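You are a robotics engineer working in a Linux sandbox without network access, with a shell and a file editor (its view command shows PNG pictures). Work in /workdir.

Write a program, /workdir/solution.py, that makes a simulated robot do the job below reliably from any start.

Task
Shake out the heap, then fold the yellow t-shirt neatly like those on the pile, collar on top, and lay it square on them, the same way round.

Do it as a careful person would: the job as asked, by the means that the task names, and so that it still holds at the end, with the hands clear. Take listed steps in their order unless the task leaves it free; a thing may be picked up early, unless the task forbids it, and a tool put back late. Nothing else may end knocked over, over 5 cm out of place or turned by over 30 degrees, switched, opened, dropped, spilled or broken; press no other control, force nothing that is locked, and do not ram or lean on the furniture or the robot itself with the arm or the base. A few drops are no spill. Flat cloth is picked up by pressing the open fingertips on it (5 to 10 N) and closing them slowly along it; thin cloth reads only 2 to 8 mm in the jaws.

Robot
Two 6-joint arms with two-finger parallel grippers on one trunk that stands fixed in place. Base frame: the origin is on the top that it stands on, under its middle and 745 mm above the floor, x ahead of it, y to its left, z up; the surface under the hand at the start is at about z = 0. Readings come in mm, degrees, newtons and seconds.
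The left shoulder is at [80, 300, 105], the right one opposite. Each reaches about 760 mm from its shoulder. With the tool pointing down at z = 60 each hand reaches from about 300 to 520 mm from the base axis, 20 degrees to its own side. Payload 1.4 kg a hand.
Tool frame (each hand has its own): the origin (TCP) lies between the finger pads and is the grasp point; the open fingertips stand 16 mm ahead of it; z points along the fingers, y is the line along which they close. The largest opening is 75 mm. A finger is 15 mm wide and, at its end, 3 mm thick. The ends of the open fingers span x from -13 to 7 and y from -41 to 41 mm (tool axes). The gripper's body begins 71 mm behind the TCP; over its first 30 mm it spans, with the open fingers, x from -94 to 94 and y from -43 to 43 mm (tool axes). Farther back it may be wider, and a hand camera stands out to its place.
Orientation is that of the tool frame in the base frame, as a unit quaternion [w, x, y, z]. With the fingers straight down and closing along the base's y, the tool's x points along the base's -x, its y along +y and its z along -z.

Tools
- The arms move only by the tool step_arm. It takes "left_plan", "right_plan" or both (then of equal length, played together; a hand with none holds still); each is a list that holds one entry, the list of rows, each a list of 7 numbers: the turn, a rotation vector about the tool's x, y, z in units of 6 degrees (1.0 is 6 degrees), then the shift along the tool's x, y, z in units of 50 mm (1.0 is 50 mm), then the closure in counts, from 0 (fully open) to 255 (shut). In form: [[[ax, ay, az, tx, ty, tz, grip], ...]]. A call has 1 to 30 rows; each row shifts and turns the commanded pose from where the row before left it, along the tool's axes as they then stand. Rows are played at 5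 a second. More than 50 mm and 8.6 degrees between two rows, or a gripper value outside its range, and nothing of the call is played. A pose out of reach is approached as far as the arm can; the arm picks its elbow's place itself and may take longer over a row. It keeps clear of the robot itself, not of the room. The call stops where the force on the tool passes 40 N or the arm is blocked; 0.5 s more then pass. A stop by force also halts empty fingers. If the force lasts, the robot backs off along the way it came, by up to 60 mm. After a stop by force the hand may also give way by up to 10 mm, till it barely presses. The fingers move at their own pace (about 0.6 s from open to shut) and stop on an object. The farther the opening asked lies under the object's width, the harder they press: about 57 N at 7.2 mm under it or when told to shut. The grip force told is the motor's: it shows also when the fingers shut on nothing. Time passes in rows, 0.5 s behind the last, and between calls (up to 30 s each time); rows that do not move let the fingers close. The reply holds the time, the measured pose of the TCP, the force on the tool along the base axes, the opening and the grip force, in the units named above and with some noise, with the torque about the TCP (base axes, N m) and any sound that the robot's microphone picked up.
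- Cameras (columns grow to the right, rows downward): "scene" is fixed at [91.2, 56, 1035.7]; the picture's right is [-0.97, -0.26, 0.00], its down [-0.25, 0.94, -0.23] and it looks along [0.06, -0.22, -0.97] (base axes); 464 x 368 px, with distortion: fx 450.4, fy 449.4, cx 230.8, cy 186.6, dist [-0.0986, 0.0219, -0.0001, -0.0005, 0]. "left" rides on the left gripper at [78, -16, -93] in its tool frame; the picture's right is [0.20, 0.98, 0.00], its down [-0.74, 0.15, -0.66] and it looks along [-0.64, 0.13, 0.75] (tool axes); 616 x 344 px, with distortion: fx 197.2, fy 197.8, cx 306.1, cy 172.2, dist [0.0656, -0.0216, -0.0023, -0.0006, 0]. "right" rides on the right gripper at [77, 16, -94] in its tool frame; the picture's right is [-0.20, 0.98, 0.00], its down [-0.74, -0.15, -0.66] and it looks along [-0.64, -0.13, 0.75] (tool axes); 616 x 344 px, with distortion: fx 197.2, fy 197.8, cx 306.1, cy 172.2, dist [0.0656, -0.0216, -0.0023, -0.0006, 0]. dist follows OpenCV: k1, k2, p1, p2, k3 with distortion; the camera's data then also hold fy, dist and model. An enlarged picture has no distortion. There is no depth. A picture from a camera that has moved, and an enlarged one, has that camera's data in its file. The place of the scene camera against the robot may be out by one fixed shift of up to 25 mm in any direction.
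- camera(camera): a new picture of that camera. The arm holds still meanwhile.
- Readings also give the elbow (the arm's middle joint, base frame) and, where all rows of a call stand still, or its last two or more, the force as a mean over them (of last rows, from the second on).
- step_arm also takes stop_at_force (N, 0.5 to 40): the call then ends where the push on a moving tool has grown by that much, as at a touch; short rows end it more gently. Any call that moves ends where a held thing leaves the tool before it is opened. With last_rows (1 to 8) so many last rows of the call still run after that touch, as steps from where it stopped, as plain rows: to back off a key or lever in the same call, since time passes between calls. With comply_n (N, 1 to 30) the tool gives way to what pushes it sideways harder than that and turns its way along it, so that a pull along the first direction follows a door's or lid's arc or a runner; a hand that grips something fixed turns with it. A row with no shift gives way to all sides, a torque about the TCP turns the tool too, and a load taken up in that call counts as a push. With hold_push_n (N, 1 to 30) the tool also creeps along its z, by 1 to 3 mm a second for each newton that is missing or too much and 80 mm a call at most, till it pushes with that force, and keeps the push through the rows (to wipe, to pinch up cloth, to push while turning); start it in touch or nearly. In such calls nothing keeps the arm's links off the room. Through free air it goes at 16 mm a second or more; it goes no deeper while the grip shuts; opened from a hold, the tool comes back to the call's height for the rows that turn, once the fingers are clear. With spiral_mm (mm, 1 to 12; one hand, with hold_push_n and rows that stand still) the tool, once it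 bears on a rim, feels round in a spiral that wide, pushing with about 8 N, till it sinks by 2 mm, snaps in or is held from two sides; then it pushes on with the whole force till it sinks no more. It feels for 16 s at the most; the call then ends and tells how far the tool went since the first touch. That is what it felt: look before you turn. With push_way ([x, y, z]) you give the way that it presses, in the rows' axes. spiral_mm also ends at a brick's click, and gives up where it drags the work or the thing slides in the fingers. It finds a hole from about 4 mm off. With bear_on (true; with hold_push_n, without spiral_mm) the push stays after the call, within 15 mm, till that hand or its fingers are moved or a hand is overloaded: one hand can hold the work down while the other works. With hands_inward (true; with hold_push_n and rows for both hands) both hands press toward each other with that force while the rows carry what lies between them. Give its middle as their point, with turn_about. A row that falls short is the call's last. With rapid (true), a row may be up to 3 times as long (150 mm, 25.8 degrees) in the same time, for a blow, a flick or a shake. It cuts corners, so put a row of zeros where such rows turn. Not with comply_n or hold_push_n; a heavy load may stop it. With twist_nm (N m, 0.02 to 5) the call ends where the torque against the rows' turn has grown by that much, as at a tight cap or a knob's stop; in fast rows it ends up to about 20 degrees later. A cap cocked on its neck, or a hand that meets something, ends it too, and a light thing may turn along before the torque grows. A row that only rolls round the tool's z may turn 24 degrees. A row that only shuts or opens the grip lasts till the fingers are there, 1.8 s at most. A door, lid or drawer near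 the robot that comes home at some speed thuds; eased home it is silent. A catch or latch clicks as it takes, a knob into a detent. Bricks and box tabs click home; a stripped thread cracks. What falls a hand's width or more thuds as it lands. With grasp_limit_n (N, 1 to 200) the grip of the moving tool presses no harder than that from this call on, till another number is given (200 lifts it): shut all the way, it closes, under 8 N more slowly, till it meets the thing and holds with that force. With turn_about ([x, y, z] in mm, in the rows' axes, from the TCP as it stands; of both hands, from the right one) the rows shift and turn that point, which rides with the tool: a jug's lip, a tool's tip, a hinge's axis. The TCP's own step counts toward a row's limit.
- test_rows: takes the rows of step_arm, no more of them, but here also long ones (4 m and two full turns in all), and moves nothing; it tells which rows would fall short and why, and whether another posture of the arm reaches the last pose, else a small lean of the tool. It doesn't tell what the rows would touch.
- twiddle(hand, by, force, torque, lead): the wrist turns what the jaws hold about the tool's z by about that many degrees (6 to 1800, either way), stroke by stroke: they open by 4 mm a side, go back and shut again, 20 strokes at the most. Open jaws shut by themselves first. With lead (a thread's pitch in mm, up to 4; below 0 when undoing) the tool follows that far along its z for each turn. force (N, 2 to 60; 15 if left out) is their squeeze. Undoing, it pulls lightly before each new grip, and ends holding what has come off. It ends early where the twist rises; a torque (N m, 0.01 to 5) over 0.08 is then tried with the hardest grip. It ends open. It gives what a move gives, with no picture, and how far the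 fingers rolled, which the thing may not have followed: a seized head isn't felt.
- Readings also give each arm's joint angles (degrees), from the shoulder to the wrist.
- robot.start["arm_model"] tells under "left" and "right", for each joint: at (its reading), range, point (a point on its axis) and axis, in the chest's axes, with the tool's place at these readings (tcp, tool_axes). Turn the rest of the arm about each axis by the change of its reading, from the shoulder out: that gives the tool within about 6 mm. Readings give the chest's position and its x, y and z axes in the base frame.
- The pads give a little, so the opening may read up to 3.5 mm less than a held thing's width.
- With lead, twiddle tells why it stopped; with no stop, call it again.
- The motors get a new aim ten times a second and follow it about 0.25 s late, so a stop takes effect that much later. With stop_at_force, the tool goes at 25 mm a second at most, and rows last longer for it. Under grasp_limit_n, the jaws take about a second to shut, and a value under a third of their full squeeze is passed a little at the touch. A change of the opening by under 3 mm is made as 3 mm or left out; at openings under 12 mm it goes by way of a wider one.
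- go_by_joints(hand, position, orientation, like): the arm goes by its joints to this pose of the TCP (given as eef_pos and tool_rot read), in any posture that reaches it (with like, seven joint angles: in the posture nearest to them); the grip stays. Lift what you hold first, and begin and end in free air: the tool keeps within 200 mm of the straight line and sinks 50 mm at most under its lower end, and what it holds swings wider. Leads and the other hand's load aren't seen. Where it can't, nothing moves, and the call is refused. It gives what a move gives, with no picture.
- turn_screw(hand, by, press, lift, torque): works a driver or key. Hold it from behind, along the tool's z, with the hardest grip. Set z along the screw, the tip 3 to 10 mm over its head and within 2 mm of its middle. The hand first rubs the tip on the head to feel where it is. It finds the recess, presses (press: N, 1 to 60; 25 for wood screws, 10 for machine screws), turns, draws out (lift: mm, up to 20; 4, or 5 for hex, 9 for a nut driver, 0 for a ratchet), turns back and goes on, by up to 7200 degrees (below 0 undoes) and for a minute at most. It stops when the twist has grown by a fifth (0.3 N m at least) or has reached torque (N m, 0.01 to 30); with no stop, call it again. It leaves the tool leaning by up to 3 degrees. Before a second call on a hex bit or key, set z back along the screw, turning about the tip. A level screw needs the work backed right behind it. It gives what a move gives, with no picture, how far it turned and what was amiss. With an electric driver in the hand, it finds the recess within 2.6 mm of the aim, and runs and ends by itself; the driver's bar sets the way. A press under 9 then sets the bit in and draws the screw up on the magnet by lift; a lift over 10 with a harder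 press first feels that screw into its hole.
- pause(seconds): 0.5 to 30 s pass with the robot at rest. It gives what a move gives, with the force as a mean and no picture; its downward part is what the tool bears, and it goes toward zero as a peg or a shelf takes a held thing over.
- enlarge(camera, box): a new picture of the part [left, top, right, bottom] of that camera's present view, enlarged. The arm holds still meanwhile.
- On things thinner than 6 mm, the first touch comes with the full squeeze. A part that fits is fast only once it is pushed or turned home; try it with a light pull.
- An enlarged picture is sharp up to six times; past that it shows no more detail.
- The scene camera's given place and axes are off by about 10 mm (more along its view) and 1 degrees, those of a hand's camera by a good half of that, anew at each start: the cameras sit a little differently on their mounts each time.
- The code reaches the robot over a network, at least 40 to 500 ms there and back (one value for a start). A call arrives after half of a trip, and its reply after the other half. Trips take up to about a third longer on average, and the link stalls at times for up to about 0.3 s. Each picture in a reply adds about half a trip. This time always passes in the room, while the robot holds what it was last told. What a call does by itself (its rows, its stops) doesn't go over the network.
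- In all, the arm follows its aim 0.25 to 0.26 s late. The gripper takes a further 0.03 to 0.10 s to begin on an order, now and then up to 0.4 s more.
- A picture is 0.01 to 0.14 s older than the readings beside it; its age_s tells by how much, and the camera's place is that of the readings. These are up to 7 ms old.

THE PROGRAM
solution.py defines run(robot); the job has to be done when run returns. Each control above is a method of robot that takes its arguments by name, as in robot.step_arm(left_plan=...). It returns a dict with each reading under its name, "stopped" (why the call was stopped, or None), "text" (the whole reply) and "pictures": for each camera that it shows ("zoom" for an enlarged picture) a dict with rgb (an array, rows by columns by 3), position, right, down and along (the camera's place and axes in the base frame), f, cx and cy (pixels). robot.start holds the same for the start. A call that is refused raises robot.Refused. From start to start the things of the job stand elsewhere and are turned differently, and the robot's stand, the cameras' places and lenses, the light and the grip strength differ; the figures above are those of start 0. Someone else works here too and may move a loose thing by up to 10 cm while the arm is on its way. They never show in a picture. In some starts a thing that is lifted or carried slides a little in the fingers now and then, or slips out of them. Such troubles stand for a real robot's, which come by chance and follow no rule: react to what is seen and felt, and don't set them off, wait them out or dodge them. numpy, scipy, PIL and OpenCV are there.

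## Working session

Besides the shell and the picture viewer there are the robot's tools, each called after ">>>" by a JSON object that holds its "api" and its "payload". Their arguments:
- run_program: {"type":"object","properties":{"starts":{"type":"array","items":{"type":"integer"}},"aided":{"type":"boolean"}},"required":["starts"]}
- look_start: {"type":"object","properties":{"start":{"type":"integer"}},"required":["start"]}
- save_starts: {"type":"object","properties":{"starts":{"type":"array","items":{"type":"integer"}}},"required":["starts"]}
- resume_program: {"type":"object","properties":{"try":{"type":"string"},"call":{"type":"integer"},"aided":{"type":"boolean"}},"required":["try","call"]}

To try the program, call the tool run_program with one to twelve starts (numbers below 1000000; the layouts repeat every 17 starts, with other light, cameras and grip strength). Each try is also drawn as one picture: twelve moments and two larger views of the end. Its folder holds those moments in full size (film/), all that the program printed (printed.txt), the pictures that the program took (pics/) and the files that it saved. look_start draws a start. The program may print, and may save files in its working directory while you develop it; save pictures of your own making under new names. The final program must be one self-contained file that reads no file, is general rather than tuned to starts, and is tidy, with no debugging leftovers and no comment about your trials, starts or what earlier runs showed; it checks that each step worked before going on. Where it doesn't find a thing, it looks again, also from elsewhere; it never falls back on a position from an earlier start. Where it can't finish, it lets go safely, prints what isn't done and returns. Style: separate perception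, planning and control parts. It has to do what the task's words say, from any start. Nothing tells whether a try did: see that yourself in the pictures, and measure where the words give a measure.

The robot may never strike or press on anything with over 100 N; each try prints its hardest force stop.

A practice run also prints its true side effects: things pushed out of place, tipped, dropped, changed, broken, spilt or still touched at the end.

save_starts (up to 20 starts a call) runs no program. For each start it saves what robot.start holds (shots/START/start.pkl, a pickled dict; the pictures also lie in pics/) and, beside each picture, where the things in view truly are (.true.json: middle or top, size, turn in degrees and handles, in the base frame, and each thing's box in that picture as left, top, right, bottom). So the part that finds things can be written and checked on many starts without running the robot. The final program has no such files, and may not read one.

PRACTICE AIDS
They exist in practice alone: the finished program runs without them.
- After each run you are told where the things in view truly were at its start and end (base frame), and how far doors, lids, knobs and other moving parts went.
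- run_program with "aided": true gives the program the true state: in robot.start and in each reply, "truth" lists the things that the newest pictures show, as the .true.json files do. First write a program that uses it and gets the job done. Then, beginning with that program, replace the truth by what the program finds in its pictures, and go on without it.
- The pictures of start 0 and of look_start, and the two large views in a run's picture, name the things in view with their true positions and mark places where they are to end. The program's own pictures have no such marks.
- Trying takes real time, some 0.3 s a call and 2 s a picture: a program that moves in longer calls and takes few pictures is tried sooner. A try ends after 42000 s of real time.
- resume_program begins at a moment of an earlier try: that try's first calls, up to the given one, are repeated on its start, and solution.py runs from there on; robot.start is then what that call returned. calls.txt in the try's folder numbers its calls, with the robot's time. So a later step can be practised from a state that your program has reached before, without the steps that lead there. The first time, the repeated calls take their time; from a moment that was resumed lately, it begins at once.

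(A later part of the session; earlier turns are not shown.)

```bash
cd /workdir; cat src/i_plans.py
```

```text
from c_reach import *
from g_shirt import *
# =============================================================================
# Planning: grips, and the courses along which the cloth is carried
# =============================================================================
# A move is (grip, course); a course lists the fingertips' x, y and z and how far the cloth has been turned.

CORNER_INSET, OVERHANG, STROKE_ROOM, FOLD_SPANS = 18.0, 15.0, 25.0, (135.0, 150.0, 120.0)
RELEASE_LEAN = 45.0
# Row by row as the fingers shut, the shares that are left of a grip's opening, sweep and roll.
CLOSING = np.array([(1, 1, 1), (0.85, 0.6, 0.4), (0.62, 0.35, 0.2), (0.4, 0.15, 0.05), (0.18, 0.03, 0), (0, 0.01, 0), (0, 0, 0)])
ARC = np.array([(0.08, 0.3), (0.3, 0.62), (0.5, 0.7), (0.7, 0.6), (0.92, 0.22), (1.0, 0.0)])


class Bite(NamedTuple):
    """How far in an edge is gripped, how far the hand dips for it, and the least that its layers read in the jaws."""
    depth: float
    dip: float
    gap: float


HEM, FLANK, PACKET = Bite(26, 1.5, 1.7), Bite(22, 2.0, 1.3), Bite(35, 6.5, 5.4)
DOUBLE_HEM, DOUBLE_FLANK = Bite(34, 6.0, 2.9), Bite(30, 4.5, 2.9)


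class Grip:
    """A pinch whose fingertips come down on both sides of `point` and meet there."""
    sweep, dip, roll, skid, gap = 0.0, 0.0, 0.0, 0.0, EMPTY_GAP

    def __init__(self, point, outward, opening=42.0, slack=(-45, 45)):
        self.point, self.outward, self.opening, self.slack = np.asarray(point, float), unit(outward), opening, slack

    def spins(self, hand):
        heading = bearing(self.point - foot(hand))
        return [heading + wrap(bearing(self.outward) + quarter - heading) for quarter in (90, -90)]

    def sense(self, spin):
        return np.sign(direction(spin + 90) @ self.outward)

    def choices(self, cell, hand, spin):
        sense = self.sense(spin)
        return cell.choices(hand, at_height(self.point, 0.0), spin, self.slack, [-sense * (self.dip + self.roll)],
                            stroke=(sense * self.sweep, sense * self.roll))

    def widening(self, closed):
        """How much farther the fingers must open to pass the edge when the pinch ends in this pose."""
        return obliquity(closed[3] - bearing(self.outward) - 90) if self.sweep else 1.0

    def width(self, closed):
        return min(self.opening * self.widening(closed), OPEN)

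    def closing(self, closed, more_dip=0.0):
        """The poses from where the open fingers come down to where they are shut."""
        sense, sweep = self.sense(closed[3]), self.sweep * self.widening(closed)
        cants = (self.dip + more_dip + self.roll * (1 - CLOSING[:, 2:])) / self.widening(closed)
        poses = stroked(np.tile(closed, (len(CLOSING), 1)), sense * sweep * CLOSING[:, 1:2], sense * (self.dip + self.roll - cants))
        poses[:, :2] -= self.skid * (closed[4:] @ direction(closed[3])) * direction(closed[3])
        return poses + sweep * np.radians(cants[0]) * CLOSING[:, :1] * UP


class Scoop(Grip):
    """A grip that takes all layers at an edge: one finger holds them down, the other sweeps in along the table.

    The hand dips towards the sweeping finger, and rolls farther that way as friction bends the wrist back.
    """
    roll, run_up = 6.0, 11.0

    def __init__(self, edge, outward, bite, slack=(-36, 36)):
        super().__init__(edge - bite.depth * unit(outward), outward, bite.depth + self.run_up, slack)
        self.sweep, self.dip, self.gap = self.opening / 2, bite.dip, bite.gap


class SlantScoop(Scoop):
    """A scoop that meets its edge aslant, and so must allow for the mm that the fingertips skid for each degree of tilt."""
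    run_up, skid = 17.0, 0.25


def by_hand(grips):
    return dict(zip(SIDE, sorted(grips, key=lambda grip: -grip.point[1])))


def tip_grips(cloth, skirt, askew):
    """Pairs of grips at the tips of the outline, the likeliest to be the cuffs first.

    On a heap those are the outermost sharp tips. A shirt that was held `askew`, by a cuff and the opposite corner of the
    hem, lies with its other cuff farthest ahead.
    """
    tips = cloth.tips(45)
    if len(tips) < 2:
        raise Setback("the shirt shows no tips to hold it by")
    sharp = np.array([point for point, _, _ in tips[:max(sum(share < 0.345 for _, _, share in tips), 2)]])
    wanted = sharp[[sharp[:, 1].argmax(), sharp[:, 1].argmin()]]
    if skirt:
        wanted = skirt.place(CUFF * [[1, 1], [1, -1]])
    elif askew:
        far = max((point for point, _, _ in tips), key=lambda point: point[0])
        wanted = [far, max(wanted, key=lambda point: np.linalg.norm(point - far))]
    pairs = [pair for pair in itertools.combinations(tips, 2) if np.linalg.norm(pair[0][0] - pair[1][0]) > 120]
    pairs.sort(key=lambda pair: cdist(wanted, [pair[0][0], pair[1][0]]).min(1).sum())
    return [by_hand(Grip(point - 11 * outward, outward) for point, outward, _ in pair) for pair in pairs[:5]]


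def hem_grips(cloth, frame, slack):
    """Grips at both corners of the hem; `slack` is how far the hands may turn towards and away from the flanks."""
    grips, tips = [], [tip[0] for tip in cloth.tips(25)]
    for side in (1, -1):
        corner, outward = frame.place([0, side * HALF_WIDTH]), frame.way([-1, side])
        near = [tip for tip in tips if np.linalg.norm(tip - corner) < 28]
        corner = near[0] if near else cloth.edge(corner, outward)
        down, aside = frame.way([-1, 0]), frame.way([0, side])
        flank = cloth.edge(corner - 22 * down, aside, 3.0)
        grips.append(Scoop(cloth.edge(flank - 12 * aside, down, 3.0), down, HEM, side * np.array(slack)))
    return by_hand(grips)


def fold_line_grips(cloth, frame, side, inset):
    """Grips at the hem and at the shoulder, on the line along which that side is folded."""
    up = frame.way([1, 0])
    hem = cloth.edge(frame.place([0, side * (SIDE_FOLD - 2)]), -up, 3.0)
    shoulder = cloth.edge(frame.place([407, side * (SIDE_FOLD + 10)]), up, 3.0)
    return Scoop(hem, -up, HEM), Grip(shoulder - inset * up, frame.way([-0.35, side]))


def fold_over(grip, target, z):
    """The move that carries a grip over the line halfway to its target."""
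    share, rise = ARC.T[:, :, None]
    way = target - grip.point
    return grip, np.hstack([grip.point + share * way, rise * np.linalg.norm(way) / 2 + share * z, 0 * share])


def side_fold(cloth, frame, side):
    """The moves that fold in what lies beyond one side's fold line, at the sleeve and nearest to the hem."""
    (u, v), outward, moves = (frame.local(cloth.outline) * [1, side]).T, frame.way([0, side]), []
    for upper in (True, False):
        zone = u > CROSS_FOLD + 15 if upper else u < CROSS_FOLD - 45
        reach = v[zone].max(initial=0)
        overhang = reach - SIDE_FOLD
        if overhang > (OVERHANG if upper else OVERHANG / 2):
            tip = u[zone & (v > reach - min(40, 0.4 * overhang))]
            at = (tip.min() + tip.max()) / 2
            edge = cloth.edge(frame.place([at if upper else min(at, tip.min() + 22), side * reach]), outward)
            grip = Scoop(edge, outward, FLANK._replace(depth=np.clip(0.35 * overhang, FLANK.depth, 27)))
            held = frame.local(grip.point)
            line = min(SIDE_FOLD + 2, side * held[1] - 18) if upper else SIDE_FOLD - 6
            moves.append(fold_over(grip, frame.place([held[0] - 8 * upper, 2 * side * line - held[1]]), 13.0))
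    return moves


def flanks(cloth, frame, u):
    """The v of both edges of a shirt whose sides are folded in."""
    edges = frame.local([cloth.edge(frame.place([u, side * SIDE_FOLD]), frame.way([0, side])) for side in (1, -1)])
    return np.clip(abs(edges[:, 1]), SIDE_FOLD - 12, SIDE_FOLD + 12) * [1, -1]


def end_grip(frame, edge, bite, slack):
    """A grip on one side of the folded shirt's lower end; the hand may turn by `slack` to make room for the other."""
    return Scoop(edge, frame.way([-1, 0]), bite, np.sign(frame.local(edge)[1]) * np.array([27, -slack]))


def flank_grip(cloth, frame, side):
    """A grip near the hem that sweeps in aslant over the folded flank."""
    edge = cloth.edge(frame.place([22, side * SIDE_FOLD]), frame.way([0, side]), 4.0, 30.0)
    return SlantScoop(edge, frame.way([-1, side]), DOUBLE_FLANK, side * np.array([9, -18]))


def cross_folds(cloth, frame):
    """Pairs of moves that lay the hem over to the shoulders and draw it taut, the best for the shirt's heading first."""
    places = flanks(cloth, frame, 35.0) - [CORNER_INSET, -CORNER_INSET]
    at_hem = [end_grip(frame, cloth.edge(frame.place([0, v]), frame.way([-1, 0])), DOUBLE_HEM, 63) for v in places]
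    options = [(at_hem, 3.0), ([flank_grip(cloth, frame, side) for side in (1, -1)], 8.0)]
    for grips, spread in options[::1 if abs(frame.heading) < 45 else -1]:
        held = frame.local([grip.point for grip in grips])
        half = np.ptp(held[:, 1]) / 2 + spread
        yield [fold_over(grip, frame.place([FOLDED_HEM - u, side * half]), 17.0) for grip, u, side in zip(grips, held[:, 0], (1, -1))]


def stacking(cloth, frame, pile, span):
    """The moves that lift the folded shirt by its fold and lay it on the pile, its other face up."""
    middle, places = flanks(cloth, frame, CROSS_FOLD + 45).mean(), (span / 2, -span / 2)
    fold = frame.local([cloth.edge(frame.place([CROSS_FOLD, middle + v]), frame.way([-1, 0])) for v in places])[:, 0].mean()
    held, turn = fold + PACKET.depth, wrap(pile.heading + 180 - frame.heading)
    drop, end = LENGTH - held, held + (CROSS_FOLD - fold) / 2 - 4
    lift = [(*frame.place([held + ahead, middle]), z, 0) for ahead, z in ((8, 35), (55, 125), (80, PILE_TOP + drop + 12))]
    lay = [(*pile.place([end + ahead, 0]), PILE_TOP + z, turn)
           for ahead, z in ((drop + 30, drop + 12), (drop + 26, drop - 38), (0.63 * drop, 0.52 * drop), (50, 50), (0, 18))]
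    course = np.vstack([lift, np.linspace(lift[-1], lay[0], 5)[1:-1], lay])
    return [(end_grip(frame, frame.place([fold, middle + v]), PACKET, 45),
             course + [(*turned([0, v], frame.heading + angle), 0, 0) for angle in course[:, 3]]) for v in places]


def sequence(*stages):
    return {hand: [stage[hand] for stage in stages] for hand in stages[0]}


def pinches(cell, now, grips):
    """For each way round of the hands, the poses in which they can make their grips, as (cost, poses), cheapest first."""
    ways = [[(hand, grip.choices(cell, hand, spin)) for spin in grip.spins(hand)] for hand, grip in grips.items()]
    return [cell.matches(dict(choices), now) for choices in itertools.product(*ways)]


def approach(cell, now, poses, height=135.0):
    """Legs that bring the hands to a little above these poses."""
    for rise in (60, 40):
        up = cell.rows({**now, **poses}, {hand: [p + rise * UP] for hand, p in poses.items()}, (), 80, 20)
        legs = up and cell.route(now, {hand: up[hand][-1] for hand in poses}, height)
        if legs:
            return legs
    raise NoWay(f"no clear path for the {' and '.join(poses)} hand")


def along_course(hand, closed, end, course):
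    """Poses along a course, changing evenly from the one at the pinch to the one at its end."""
    travel = np.cumsum(np.linalg.norm(np.diff(np.vstack([closed[:3], course[:, :3]]), axis=0), axis=1))
    total, poses = course[-1, 3], []
    for (*point, turn), share in zip(course[:-1], travel / travel[-1]):
        heading = bearing(point[:2] - foot(hand))
        spin = (1 - share) * (closed[3] + turn) + share * (end[3] + turn - total)
        lean = (1 - share) * turned(closed[4:], turn) + share * turned(end[4:], turn - total)
        poses.append([*point, np.clip(spin, heading - 104, heading + 104), *lean])
    return np.vstack([on_tips(poses), end])


def leaving(held, way, opening):
    """The poses of a hand that has opened towards one side, has stroked on that way, and has risen."""
    closing = tool_axes(held)[:, 1]
    ahead = np.r_[np.sign(closing[:2] @ way) * closing[:2], np.zeros(4)]
    return held + opening * (np.c_[[0.5, 0.96, 1.08]] * ahead + abs(closing[2]) / 2 * UP) + np.c_[[1.0, 1.5, 46.0]] * UP


def landings(cell, hand, grip, closed, course):
    """The choices of poses in which to let go at the end of a course: the mirror image of the pinch is best."""
    *tip, turn = course[-1]
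    back = unit(grip.point - course[0, :2])
    sense, skew = grip.sense(closed[3]), round(2 * wrap(closed[3] - bearing(back) - 90, 180))
    lean = closed[4:] + (RELEASE_LEAN - closed[4:] @ back) * back
    return cell.choices(hand, np.array(tip), closed[3] + turn - skew, (min(skew, 0) - 27, max(skew, 0) + 27),
                        sense * np.array([48, 34, 18, 0, -18, -36]), turned(lean, turn), (-sense * STROKE_ROOM, 0.0))


def carries(cell, now, moves, pace):
    """Ways to make one move, or two at once, best first, as (grips, poses at the pinch, paths, courses) by hand."""
    options = []
    for hands in itertools.permutations(SIDE, len(moves)):
        grips, courses = (dict(zip(hands, part)) for part in zip(*moves))
        for found in pinches(cell, now, grips):
            for cost, closed in found[:21:20]:
                choices = {hand: landings(cell, hand, grips[hand], closed[hand], courses[hand]) for hand in hands}
                options += [(cost + more, grips, courses, closed, end) for more, end in cell.matches(choices, now)[:1]]
    for cost, grips, courses, closed, end in sorted(options, key=lambda option: option[0])[:4]:
        keys = {hand: along_course(hand, closed[hand], end[hand], courses[hand]) for hand in grips}
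        paths = cell.rows({**now, **closed}, keys, [-1], pace, 15)
        cell.last_cost = cost  # DEV
        if paths:
            yield grips, closed, paths, courses


# =============================================================================
# Planning: holding the shirt up and laying it out
# =============================================================================

HANG_HEIGHT = 455.0


class Lay(NamedTuple):
    """How cloth that hangs `length` from the hands is laid out; y and slant count towards the pile's side."""
    length: float
    x: float
    y: float
    stroke: float
    slant: float = 0.0
    shakes: int = 0
    sweep: float = 50.0
    pace: float = 55.0
    widest: float = 0.0


BY_CUFFS = Lay(280, 220, 20, stroke=120, shakes=2, pace=70, widest=490)
BY_HEM = Lay(400, 175, 0, stroke=170, slant=5.0)
BY_SIDE = Lay(228, 240, 8, stroke=150, sweep=210)


def holding(hand, xy, z, spin, under_shelf):
    """A pose for holding cloth: the higher and farther out it is, the more the tool leans."""
    heading, radius = bearing(xy - foot(hand)), np.linalg.norm(xy - foot(hand))
    lean = np.interp(z, [0, 140, 330, 460], [np.interp(radius, [160, 280, 520, 650], [-12, 16, 16, 45]), 45, 85, 100])
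    if under_shelf:
        heading = np.interp(z, [200, 400], [heading, SIDE[hand] * np.interp(xy[1] * SIDE[hand], [-50, 120], [-15, 20])])
    roll = np.interp(z, [100, 350], [100, 70])
    return on_tips([*xy, z, heading + np.clip(spin - heading, -roll, roll), *(lean * direction(heading))])


class Hang:
    """Both hands holding the cloth, their fingertips `span` apart."""

    def __init__(self, cell, span, spins):
        self.cell, self.span, self.spins = cell, span, spins

    def pair(self, middle, z, turn=0.0):
        return {hand: holding(hand, middle + side * self.span / 2 * direction(90 + turn), z, self.spins[hand] + turn,
                              side != self.cell.open_side) for hand, side in SIDE.items()}

    def aside(self, widest=0.0):
        """The y of the hands' middle that keeps them from under the shelf."""
        return self.cell.open_side * max(widest / 2 - 118, self.span / 2 - 110)

    def aloft(self, x, z, widest=0.0):
        return self.pair([x, self.aside(widest)], z)

    def laying(self, now, lay):
        """Paths that shake the cloth, lower its edge to the table, and lay it out by drawing the hands back."""
        side = self.cell.open_side
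        shaking = [self.aloft(575, z) for z in (max(lay.length, 370), 460) * lay.shakes]
        for more, inward in ((0, 0), (15, 0), (15, 15), (30, 15), (50, 25), (80, 35)):
            x, stages = lay.x + more, []
            for ahead, z in ((620, max(lay.length + 35, 400)), (620, lay.length + 14), (620 - lay.sweep, lay.length - 18),
                             (min(x + 200, 600 - lay.sweep), 158), (x + 55, 42), (x, 4)):
                y = lay.y - inward + (ahead - x) * np.tan(np.radians(lay.slant))
                stages.append(self.pair([ahead, side * (max(y, side * self.aside()) if z > 295 else y)], z, side * lay.slant))
            paths = self.cell.rows(now, sequence(*shaking, *stages), (), [120] * len(shaking) + [25, 40, 35] + [lay.pace] * 3, 24)
            if paths:
                return paths
        raise Setback("no way to lay the shirt down")


def draping(cell, now, hand):
    """A path that draws cloth which hangs from one hand across the middle of the table, towards that hand's side."""
    side = SIDE[hand]
    for top in (300, 220, 150):
        keys = [holding(hand, np.array([x, y * side]), z, now[hand][3], side != cell.open_side)
                for x, y, z in ((400, 60, top), (360, -110, top), (340, 120, 130), (340, 250, 6))]
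        paths = cell.rows(now, {hand: keys}, (), 60, 20)
        if paths:
            return paths
    raise NoWay("no way to lay the shirt down")


def lifts(cell, now, grips, widest):
    """Ways to hold the cloth up by two grips, best first, as (grips, poses at the pinch, paths, hang)."""
    between = grips["left"].point - grips["right"].point
    middle, turn = grips["left"].point - between / 2, wrap(90 - bearing(between))
    options = []
    for found in pinches(cell, now, grips):
        ranked = []
        for cost, closed in found:
            spins = {hand: np.clip(closed[hand][3] + turn, -35 * side - 85, -35 * side + 85) for hand, side in SIDE.items()}
            ranked.append((cost + sum(((spins[hand] - closed[hand][3] - turn) / 60)**2 for hand in SIDE), closed, spins))
        options += sorted(ranked, key=lambda option: option[0])[:25:8]
    for _, closed, spins in sorted(options, key=lambda option: option[0])[:8]:
        hang = Hang(cell, max(np.linalg.norm(between) + (-15 if widest else 10), 180), spins)
        raised = {hand: p + 55 * UP for hand, p in closed.items()}
        for x, z in ((480, 255), (410, 145)):
            places = np.linspace([*middle, 55, -turn], [x, middle[1] / 2, z, -turn / 3], 2 + int(abs(turn) / 40))[1:]
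            stages = [hang.pair(place[:2], *place[2:]) for place in places]
            paths = cell.rows(closed, sequence(raised, *stages, hang.aloft(535, 330), hang.aloft(565, HANG_HEIGHT, widest)),
                              (), 85, 22)
            if paths:
                yield grips, closed, paths, hang


# =============================================================================
# Planning: poses for looking and for being seen
# =============================================================================

PILE_RADIUS = 150.0


def park_pose(hand):
    return pose([450.0, 310.0 * SIDE[hand]], 120.0, 0.0, 68.0)


def showing_pose(cell, hand, tip, lean_bearing, camera, other):
    """A pose that shows the fingertips to the camera past the gripper's body, or None."""
    heading = bearing(tip[:2] - foot(hand))
    grid = np.array([(heading + spin, heading + way, size) for spin in range(-90, 91, 30) for way in range(-160, 161, 20)
                     for size in range(30, 81, 8)])
    poses = on_tips(np.c_[np.tile(tip, (len(grid), 1)), grid[:, 0], (grid[:, 2] * direction(grid[:, 1])).T])
    sight = np.einsum("nij,i->nj", tool_axes(poses), unit(camera - tip))
    clear = np.degrees(np.arccos(-sight[:, 2])) > np.where(sight[:, 0] < -0.2, 62, 50)
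    lowest = (cell.obstacle(hand, poses)[0][:, 3:8, 2] - BALL_RADII[3:8]).min(1)
    fine = clear & (lowest > tip[2] + 25) & (cell.strain(hand, poses, other) < 0.5)
    fine &= cell.strain(hand, poses - 65 * UP, other) < 0.5
    cost = grid[:, 2] / 20 + abs(grid[:, 1] - heading - lean_bearing) / 50 + abs(grid[:, 0] - heading) / 120
    return poses[fine][cost[fine].argmin()] if fine.any() else None


def camera_angles(cell, hand, poses, points):
    """For each pose, the lines from the hand's camera to the points, and how far down and aside they lie in its view."""
    sights = points - cell.obstacle(hand, poses)[0][:, None, CAMERA_BALL]
    x, y, z = np.moveaxis(sights @ tool_axes(poses), -1, 0)
    return sights, np.degrees(np.arctan2(0.2 * SIDE[hand] * y - x, z)), np.degrees(np.arctan2(abs(y), np.hypot(x, z)))


def viewing_poses(cell, hand, point, radius, other):
    """Poses in which the hand's camera has a circle in view beyond the fingertips, the steepest view first."""
    heading = bearing(point - foot(hand))
    grid = np.reshape(np.meshgrid(range(-150, 101, 50), range(-150, 151, 50), (170, 230, 290, 350), range(-90, 91, 45),
                                  range(0, 61, 15), range(-30, 31, 15)), (6, -1)).T
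    poses = np.c_[point + turned(grid[:, :2], heading), grid[:, 2], heading + grid[:, 3], turned(grid[:, 4:], heading)]
    poses = poses[cell.strain(hand, poses, other) < 0.2]
    sights, down, aside = camera_angles(cell, hand, poses, at_height(point + radius * direction(np.arange(0, 360, 45)).T, PILE_TOP))
    beyond = np.maximum.reduce([2 * (2 - down), down - 42, aside - 44, 0 * down]).max(1)
    middle = sights.mean(1)
    return poses[np.argsort(np.hypot(*middle[:, :2].T) / -middle[:, 2] + beyond / 8)][:30:3]


def survey_poses(cell, hand, now, points, outward, count):
    """A tour of poses, as unlike as can be, from which the hand's camera looks down on a corner of the shirt's edge."""
    poses = np.random.default_rng(0).uniform([130, -220, 80, -105, -45, -45], [570, 360, 190, 105, 45, 45], (8000, 6))
    poses[:, 1] *= SIDE[hand]
    poses[:, 3] += np.degrees(np.arctan2(*(poses[:, :2] - foot(hand)).T[::-1]))
    poses = poses[cell.strain(hand, poses, cell.obstacle(OTHER[hand], now[OTHER[hand]])) == 0]
    sights, down, aside = camera_angles(cell, hand, poses, points)
    shown = (down > 2) & (down < np.where(aside > 28, 75, 35)) & (aside < 52)
    shown &= np.linalg.norm(sights, axis=-1) < -2.2 * sights[..., 2]
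    worth = np.linalg.eigvalsh(np.einsum("np,pi,pj->nij", shown, outward[:, :2], outward[:, :2])) @ [1.0, 0.1]
    poses = poses[np.argsort(-worth)[:np.clip((worth > 12).sum(), 60, 300)]]
    angles = joint_angles(hand, poses[:, :3], tool_axes(poses))[0]
    apart, chosen, tour = cdist(angles, angles), [0], [0]
    while len(chosen) < count:
        chosen.append(apart[chosen].min(0).argmax())
    while len(tour) < count:
        tour.append(min(set(chosen) - set(tour), key=apart[tour[-1]].item))
    return poses[tour]


# =============================================================================
# Planning: sliding the pile
# =============================================================================

BOARD = np.array([270.0, 220.0])


def pile_places(cloth, pile):
    """Places beside the folded shirt to which the pile could be slid, best first."""
    side = np.sign(pile.place(FOLDED_MIDDLE)[1] - cloth.centre[1])
    heading = pile.heading - np.clip(wrap(pile.heading + 4, 180), -24, 24)
    corners = FOLDED_MIDDLE + BOARD / 2 * [[1, 1], [1, -1], [-1, 1], [-1, -1]]
    for turn, ahead, room in itertools.product((0, 15, -15), (0, 30, -30), (15, 50)):
        x = 390 + 25 * direction(heading)[0] + ahead
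        breadth = abs(Frame([x, 0], heading + turn, FOLDED_MIDDLE).place(corners)[:, 1]).max()
        yield Frame([x, side * ((cloth.outline[:, 1] * side).max() + breadth + room)], heading + turn, FOLDED_MIDDLE)


def slide_corner(start, goal):
    """Where the pile's middle turns on its way round the front of the arm's foot."""
    ends = [frame.place(FOLDED_MIDDLE) for frame in (start, goal)]
    outer = max(ends, key=lambda point: abs(point[1]))
    return np.array([np.clip(290.0, outer[0], max(ends[0][0], ends[1][0])), outer[1]])


def sliding(cell, hand, start, goal, z):
    """Poses that press on the pile's middle and take it from one frame to another."""
    first, corner, last = start.place(FOLDED_MIDDLE), slide_corner(start, goal), goal.place(FOLDED_MIDDLE)
    travel = np.r_[0, np.cumsum(np.linalg.norm(np.diff([first, corner, last], axis=0), axis=1) + 1e-6)]
    shares = np.linspace(0, 1, 2 + int(travel[-1] / 45))
    points = resample(np.array([first, corner, last]), np.interp(shares * travel[-1], travel, range(3)))
    turn, options = wrap(goal.heading - start.heading), []
    for spin in bearing(points.mean(0) - foot(hand)) + np.arange(-60, 61, 30):
        found = [cell.choices(hand, np.array([*point, z]), spin + (share - 0.5) * turn) for point, share in zip(points, shares)]
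        if all(len(poses) for poses, _ in found):
            options.append((sum(costs[0] for _, costs in found), np.array([poses[0, 0] for poses, _ in found])))
    if not options:
        raise NoWay("no way to slide the pile")
    keys = min(options, key=lambda option: option[0])[1]
    rows = np.r_[0, np.cumsum(spacing({hand: keys}, 22.0, 6.0) + 1e-6)]
    ticks = np.r_[0.0, 0.08, 0.16, 0.28, 0.5, np.linspace(min(1, rows[-1]), rows[-1], 1 + int(rows[-1]))]
    return resample(keys, np.interp(ticks, rows, range(len(keys))))
```

```bash
cd /workdir; cat src/h_moves.py src/e_arms.py
```

```text
from f_station import *
# =============================================================================
# Control: handling the cloth and the pile
# =============================================================================

PILE_PRESS, STUCK = 22.0, 14.0


def stiffness(hand, point):
    """How many newtons the fingertips press for each mm that they are aimed below the table."""
    return np.interp(np.linalg.norm(point[:2] - foot(hand)), [170, 260, 350, 450, 560], [4.5, 2.8, 2.4, 1.8, 1.0])


class Handler:
    """Pinches cloth, and hangs, lays and carries it; slides the pile."""

    def __init__(self, station):
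        self.station, self.arms, self.cell = station, station.arms, station.cell
        self.alarmed = False

    def press(self, poses, force, opening=None):
        """Sets the fingertips down at these poses, pressing with about that force."""
        arms, stiff = self.arms, {hand: stiffness(hand, p) for hand, p in poses.items()}
        paths = {hand: np.vstack([arms.now[hand], (arms.now[hand] + p) / 2, p + np.c_[[14, 5, 2 - force / stiff[hand]]] * UP])
                 for hand, p in poses.items()}
        for _ in range(4):
            with contextlib.suppress(Bumped):
                arms.play(paths, opening)
            amiss = {hand: force - arms.force(hand)[2] for hand in poses}
            paths = {hand: arms.now[hand] - np.c_[[0, min(0.8 * lack / stiff[hand], 6)]] * UP
                     for hand, lack in amiss.items() if not -5 < lack < 3.5}
            if not paths:
                return

    def hover(self, poses, opening, height=135.0):
        """Brings the hands over these poses."""
        for paths in approach(self.cell, self.arms.now, poses, height):
            self.arms.play(paths, opening)

    def lag(self, hand, grip):
        """How far the fingertips trail their aim in the direction of the grip's sweep, as a shift that would make up for it."""
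        aim = self.arms.now[hand]
        inward = -grip.sense(aim[3]) * direction(aim[3] + 90)
        return (tips_of(aim) - tips_of(self.arms.measured(hand)))[:2] @ inward, np.r_[inward, np.zeros(4)]

    def shut(self, grips, paths, opening):
        """Shuts the fingers along the paths; where the sweeping one sticks to the table, it is eased until it slides."""
        arms, scoops = self.arms, [hand for hand in paths if grips[hand].sweep]
        paths = {hand: path - path[0] + arms.now[hand] for hand, path in paths.items()}
        before = {hand: self.lag(hand, grips[hand])[0] for hand in scoops}
        arms.play({hand: path[:3] for hand, path in paths.items()}, {hand: opening[hand] * CLOSING[1:3, 0] for hand in paths})
        for _ in range(3):
            easing = {}
            for hand in scoops:
                lag, inward = self.lag(hand, grips[hand])
                short = lag - before[hand] - (arms.now[hand] - paths[hand][2]) @ inward
                self.station.robot.note('mid', hand, round(before[hand], 1), round(lag, 1), 'short', round(short, 1), arms.force(hand), arms.gap(hand))  # DEV
                if short > STUCK:
                    rise = 0.35 * max(arms.force(hand)[2], 6) / stiffness(hand, arms.now[hand])
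                    easing[hand] = arms.now[hand] + np.c_[[0, 0.7, 1]] * rise * UP + np.c_[[0, 0, 0.4]] * short * inward
            if not easing:
                break
            arms.play(easing)
        if scoops: self.station.robot.probe('mid', scoops)  # DEV
        fade = np.linspace(1, [0, 0, 0.5, 0, 0, 0], len(CLOSING) - 2)
        arms.play({hand: path[2:] + fade * (arms.now[hand] - path[2]) for hand, path in paths.items()},
                  {hand: opening[hand] * CLOSING[3:, 0] for hand in paths})

    def pinch(self, grips, closed):
        """Closes the fingers along the table; a hand that gets too few layers tries once more, farther in."""
        arms, hands = self.arms, list(grips)
        paths = {hand: grip.closing(closed[hand]) for hand, grip in grips.items()}
        opening = {hand: grip.width(closed[hand]) for hand, grip in grips.items()}
        middle = np.mean([grip.point for grip in grips.values()], 0)
        for force in (11.0, 13.0):
            landing = {hand: paths[hand][0] for hand in hands}
            if force > 11:
                arms.grip({hand: max(arms.gap(hand), 12.0) for hand in hands})
                self.station.rise(hands, 25.0)
                self.hover(landing, opening, 0.0)
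            self.press(landing, force)
            with contextlib.suppress(Bumped):
                self.shut(grips, {hand: paths[hand] for hand in hands}, opening)
            for hand in hands:
                grip, lag = grips[hand], self.lag(hand, grips[hand])[0]
                self.station.robot.note('pinched', hand, type(grip).__name__, round(grip.opening), 'lag', round(lag, 1), 'gap', arms.gap(hand), tips_of(arms.measured(hand)) - np.r_[grip.point, 0])  # DEV
                inward = 4 * unit(middle - grip.point) - 5 * grip.outward
                more_dip = np.clip((12 - lag) / 4, -2.5, 2.5) * (grip.dip > 0)
                paths[hand] = grip.closing(closed[hand] + np.r_[inward, np.zeros(4)], more_dip)
                opening[hand] += 12.0
            hands = [hand for hand in hands if not arms.holds(hand) or arms.gap(hand) < grips[hand].gap]
            if not hands:
                return
        if any(not arms.holds(hand) or arms.gap(hand) < 0.6 * grips[hand].gap for hand in hands):
            self.let_go({hand: grip.outward for hand, grip in grips.items()})
            raise Missed("the fingers did not catch the cloth")

    def take(self, ways, cloth):
        """Makes the pinch of the first of these ways that the hands can get to, and gives that way."""
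        for way in ways:
            grips, closed = way[:2]
            try:
                self.hover({hand: grip.closing(closed[hand])[0] for hand, grip in grips.items()},
                           {hand: grip.width(closed[hand]) for hand, grip in grips.items()})
            except NoWay:
                continue
            self.alarmed = not self.alarmed and cloth.has_left(TableMap([self.station.scene()]))
            if self.alarmed:
                raise Missed("the shirt has been moved")
            self.station.robot.note('take', closed, {h: p[-1] for h, p in way[2].items()})  # DEV
            self.pinch(grips, closed)
            self.station.robot.probe('pinched', closed)  # DEV
            return way
        raise NoWay("the hands cannot get to the cloth")

    def let_go(self, ways):
        """Opens the fingers so that only the one on the given side moves, strokes the cloth down that way, and lifts them."""
        arms = self.arms
        slipped = [arms.gap(hand) for hand in ways]  # DEV
        self.station.robot.probe('held', ways, True)  # DEV
        for opening in (48, 34, 20, 8):
            keys = {hand: leaving(arms.now[hand], way, opening) for hand, way in ways.items()}
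            opened = {hand: np.linspace(arms.now[hand], poses[0], 4) for hand, poses in keys.items()}
            paths = self.cell.rows({**arms.now, **{hand: poses[0] for hand, poses in keys.items()}},
                                   {hand: poses[1:] for hand, poses in keys.items()}, (), 22.0, 20.0)
            if paths and self.cell.worst_strain(arms.now, opened) < 1.3:
                break
        arms.play(opened, {hand: max(opening, 30) * np.array([0.4, 0.75, 1.0]) + arms.gap(hand) for hand in ways})
        self.station.robot.note('opened', opening, slipped)  # DEV
        self.station.robot.probe('opened', ways)  # DEV
        if paths:
            arms.play(paths)
        else:
            self.station.rise(ways)

    def put_down(self):
        """Lowers what the hands may still hold, and lets go of it."""
        arms = self.arms
        hands = list(filter(arms.holds, SIDE))
        if not hands:
            return
        with contextlib.suppress(NoWay, Slipped):
            if len(hands) == 1 and arms.now[hands[0]][2] > 150:
                self.station.park([OTHER[hands[0]]])
                arms.play(draping(self.cell, arms.now, hands[0]))
        with contextlib.suppress(Slipped):
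            self.station.rise(hands, min(PILE_TOP + 50 - min(arms.now[hand][2] for hand in hands), -1.0))
        arms.grip({hand: 40.0 for hand in hands})
        self.station.rise(hands)

    def carry(self, options, cloth, pace=40.0):
        """Makes the first set of simultaneous moves that can be made; if the cloth slips, it is taken back to where it lay."""
        grips, _, paths, courses = self.take((way for moves in options for way in carries(self.cell, self.arms.now, moves, pace)), cloth)
        try:
            if self.station.robot.stage == '5' and V.get('stop'):  # DEV
                top = np.flatnonzero(sum(path[:, 2] for path in paths.values()) > 440)[-2]  # DEV
                self.arms.play({hand: path[:top] for hand, path in paths.items()})  # DEV
                self.station.robot.probe('top', paths)  # DEV
                paths = {hand: path[top - 1:] for hand, path in paths.items()}  # DEV
            self.arms.play(paths)
        except (Slipped, Bumped) as trouble:
            with contextlib.suppress(Slipped, Bumped):
                self.arms.play(self.arms.way_back)
            self.let_go({hand: grip.outward for hand, grip in grips.items()})
            raise Missed(trouble)
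        self.let_go({hand: unit(course[-1, :2] - course[-2, :2]) for hand, course in courses.items()})

    def stretch(self, hang, widest):
        """Draws the raised hands apart until the cloth is taut."""
        hang.span = widest
        self.arms.move(sequence(hang.aloft(565, HANG_HEIGHT)), pace=10, stop_at_force=7)
        left, right = (tips_of(self.arms.measured(hand)) for hand in SIDE)
        hang.span = np.linalg.norm(left - right) - 12

    def shake_out(self, pairs, cloth, lay):
        """Holds the cloth up by the first pair of grips that can be made, shakes it and lays it out."""
        ways = (way for grips in pairs for way in lifts(self.cell, self.arms.now, grips, lay.widest))
        _, _, paths, hang = self.take(ways, cloth)
        try:
            self.arms.play(paths)
            if lay.widest:
                self.stretch(hang, lay.widest)
            self.station.robot.note('span', hang.span)  # DEV
            self.arms.play(hang.laying(self.arms.now, lay))
        except Slipped:
            self.put_down()
            raise
        self.let_go({hand: direction(lay.stroke * side) for hand, side in SIDE.items()})

    def slide(self, hand, path):
        """Presses the open fingers on the pile and takes it along the path, making up for the arm's give."""
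        arms = self.arms
        self.hover({hand: path[0]}, {hand: OPEN}, 190.0)
        arms.play({hand: np.linspace(arms.now[hand], path[0], 4)})
        arms.play({hand: np.vstack([np.tile(path[0], (7, 1)), path])}, hold_push_n=PILE_PRESS)
        for _ in range(2):
            lag = path[-1, :2] - arms.measured(hand)[:2]
            if np.linalg.norm(lag) > 10:
                self.push_by(hand, lag)
        self.push_by(hand, arms.measured(hand)[:2] - arms.now[hand][:2])
        self.station.rise([hand], 65.0)
        arms.settle(hand)

    def push_by(self, hand, shift):
        shares = np.linspace(0, 1, 2 + int(np.linalg.norm(shift) / 15))[:, None]
        self.arms.play({hand: self.arms.now[hand] + shares * np.r_[shift, np.zeros(4)]}, hold_push_n=PILE_PRESS)
from c_reach import *
# =============================================================================
# Control: the arms
# =============================================================================


class Arms:
    """Keeps the commanded poses of both hands and plays planned paths."""

    def __init__(self, robot):
        self.robot = robot
        self.cell = Cell()
        self.reading = robot.start
        self.aim = {hand: self.read(hand) for hand in SIDE}
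        self.now = {hand: self.true_pose(hand, self.aim[hand], 0.0) for hand in SIDE}
        self.opening = {hand: OPEN for hand in SIDE}
        self.way_back = {}

    def read(self, hand):
        """The TCP and the tool's axes as the motors tell them."""
        return (np.array(self.reading[hand + "_eef_pos"]),
                Rotation.from_quat(self.reading[hand + "_tool_rot"], scalar_first=True).as_matrix())

    def true_pose(self, hand, tool, near_spin):
        return pose_from_axes(*offset_tool(hand, *tool, self.cell.offsets[hand]), near_spin)

    def measured(self, hand):
        return self.true_pose(hand, self.read(hand), self.now[hand][3])

    def set_offsets(self, offsets):
        self.cell.offsets = offsets
        self.now = {hand: self.true_pose(hand, self.aim[hand], self.now[hand][3]) for hand in SIDE}

    def gap(self, hand):
        return self.reading[hand + "_finger_gap"]

    def holds(self, hand):
        return self.opening[hand] == 0 and self.gap(hand) >= EMPTY_GAP

    def force(self, hand):
        return np.array(self.reading[hand + "_contact_force"])

    def move(self, keys, pace=70.0, firm=(), opening=None, turn_pace=20.0, **options):
        """Moves the hands through their key poses, `pace` mm a row."""
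        paths = self.cell.rows(self.now, keys, firm, pace, turn_pace)
        if paths is None:
            raise NoWay(f"no clear path for the {' and '.join(keys)} hand")
        self.play(paths, opening, **options)

    def play(self, paths, opening=None, **options):
        """Plays paths that begin at the present poses; `opening` gives a hand one opening, or one a row."""
        count = len(next(iter(paths.values()))) - 1
        gaps = {hand: np.broadcast_to((opening or {}).get(hand, self.opening[hand]), count) for hand in paths}
        done, restarts, holding = 0, 0, list(filter(self.holds, paths))
        while done < count:
            part = {hand: np.vstack([self.now[hand], path[done + 1:done + 25]]) for hand, path in paths.items()}
            played, trouble = self.send(part, {hand: gaps[hand][done:done + 24] for hand in paths}, options)
            done += played
            self.way_back = {hand: np.vstack([self.now[hand], path[max(done - 1, 0)::-1]]) for hand, path in paths.items()}
            if any(self.opening[hand] == 0 and not self.holds(hand) for hand in holding):
                raise Slipped("the shirt slipped from the fingers")
            if trouble and "left the tool" in trouble and restarts < 5:
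                restarts += 1
            elif trouble and "stop_at_force" in options:
                return
            elif trouble and "out of reach" in trouble and restarts < 5:
                restarts, done = restarts + 1, done + 1
            elif trouble:
                raise (Bumped if "force" in trouble else Setback)(trouble)

    def send(self, paths, gaps, options):
        """One call of step_arm: gives the number of rows that were played in full, and what cut it short."""
        cuts = np.ceil(spacing(paths, 140.0, 18.0) * 0.8 + 1e-6)
        for path in paths.values():
            turns = Rotation.from_matrix(tool_axes(path))
            cuts = np.maximum.reduce([cuts, np.ceil(np.degrees((turns[:-1].inv() * turns[1:]).magnitude()) / 23.5),
                                      np.ceil(np.linalg.norm(np.diff(path[:, :3], axis=0), axis=1) / 140.0)])
        cuts = cuts[np.cumsum(cuts) <= 30]
        ticks = np.interp(np.arange(cuts.sum() + 1), np.r_[0, np.cumsum(cuts)], np.arange(len(cuts) + 1))
        rows, aims = {}, {}
        for hand, path in paths.items():
            path = resample(path, ticks)
            points, axes = offset_tool(hand, path[:, :3], tool_axes(path), -self.cell.offsets[hand])
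            points[0], axes[0] = self.aim[hand]
            aims[hand], turns = (points[-1], axes[-1]), Rotation.from_matrix(axes)
            rows[hand] = np.c_[(turns[:-1].inv() * turns[1:]).as_rotvec(degrees=True) / 6.0,
                               turns[:-1].inv().apply(np.diff(points, axis=0)) / 50.0,
                               np.round(255 * (1 - np.clip(gaps[hand][ticks[:-1].astype(int)] / OPEN, 0, 1)))]
        every = np.vstack(list(rows.values()))
        if np.linalg.norm(every[:, :3], axis=1).max() > 1.42 or np.linalg.norm(every[:, 3:6], axis=1).max() > 0.99:
            options = dict(options, rapid=True)
        self.reading = self.robot.step_arm(**{hand + "_plan": [part.tolist()] for hand, part in rows.items()}, **options)
        short = [line for line in self.reading["text"].splitlines() if "out of reach" in line]
        trouble = self.reading["stopped"] or (short[0] if short else None)
        played = len(cuts)
        if trouble:
            row = re.search(r"row (\d+)", trouble)
            played = int(ticks[min(int(row.group(1)), len(ticks) - 1) - 1]) if row else played - 1
        for hand, path in paths.items():
            self.aim[hand] = self.read(hand) if trouble else aims[hand]
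            self.now[hand] = self.measured(hand) if trouble else path[played].copy()
            self.opening[hand] = float(gaps[hand][min(played, len(cuts) - 1)])
        return played, trouble

    def grip(self, opening, **options):
        self.play({hand: np.tile(self.now[hand], (2, 1)) for hand in opening}, opening, **options)

    def settle(self, hand):
        """Sets the robot's aim to the pose kept here, from which it has crept while pushing."""
        tcp, axes = self.aim[hand]
        try:
            self.reading = self.robot.go_by_joints(
                hand=hand, position=tcp.tolist(), orientation=Rotation.from_matrix(axes).as_quat(scalar_first=True).tolist(),
                like=self.reading[hand + "_joint angles"])
        except self.robot.Refused as refusal:
            self.robot.note('refused', refusal)  # DEV
            self.aim[hand] = (self.read(hand)[0], axes)
            self.now[hand] = self.true_pose(hand, self.aim[hand], self.now[hand][3])
```

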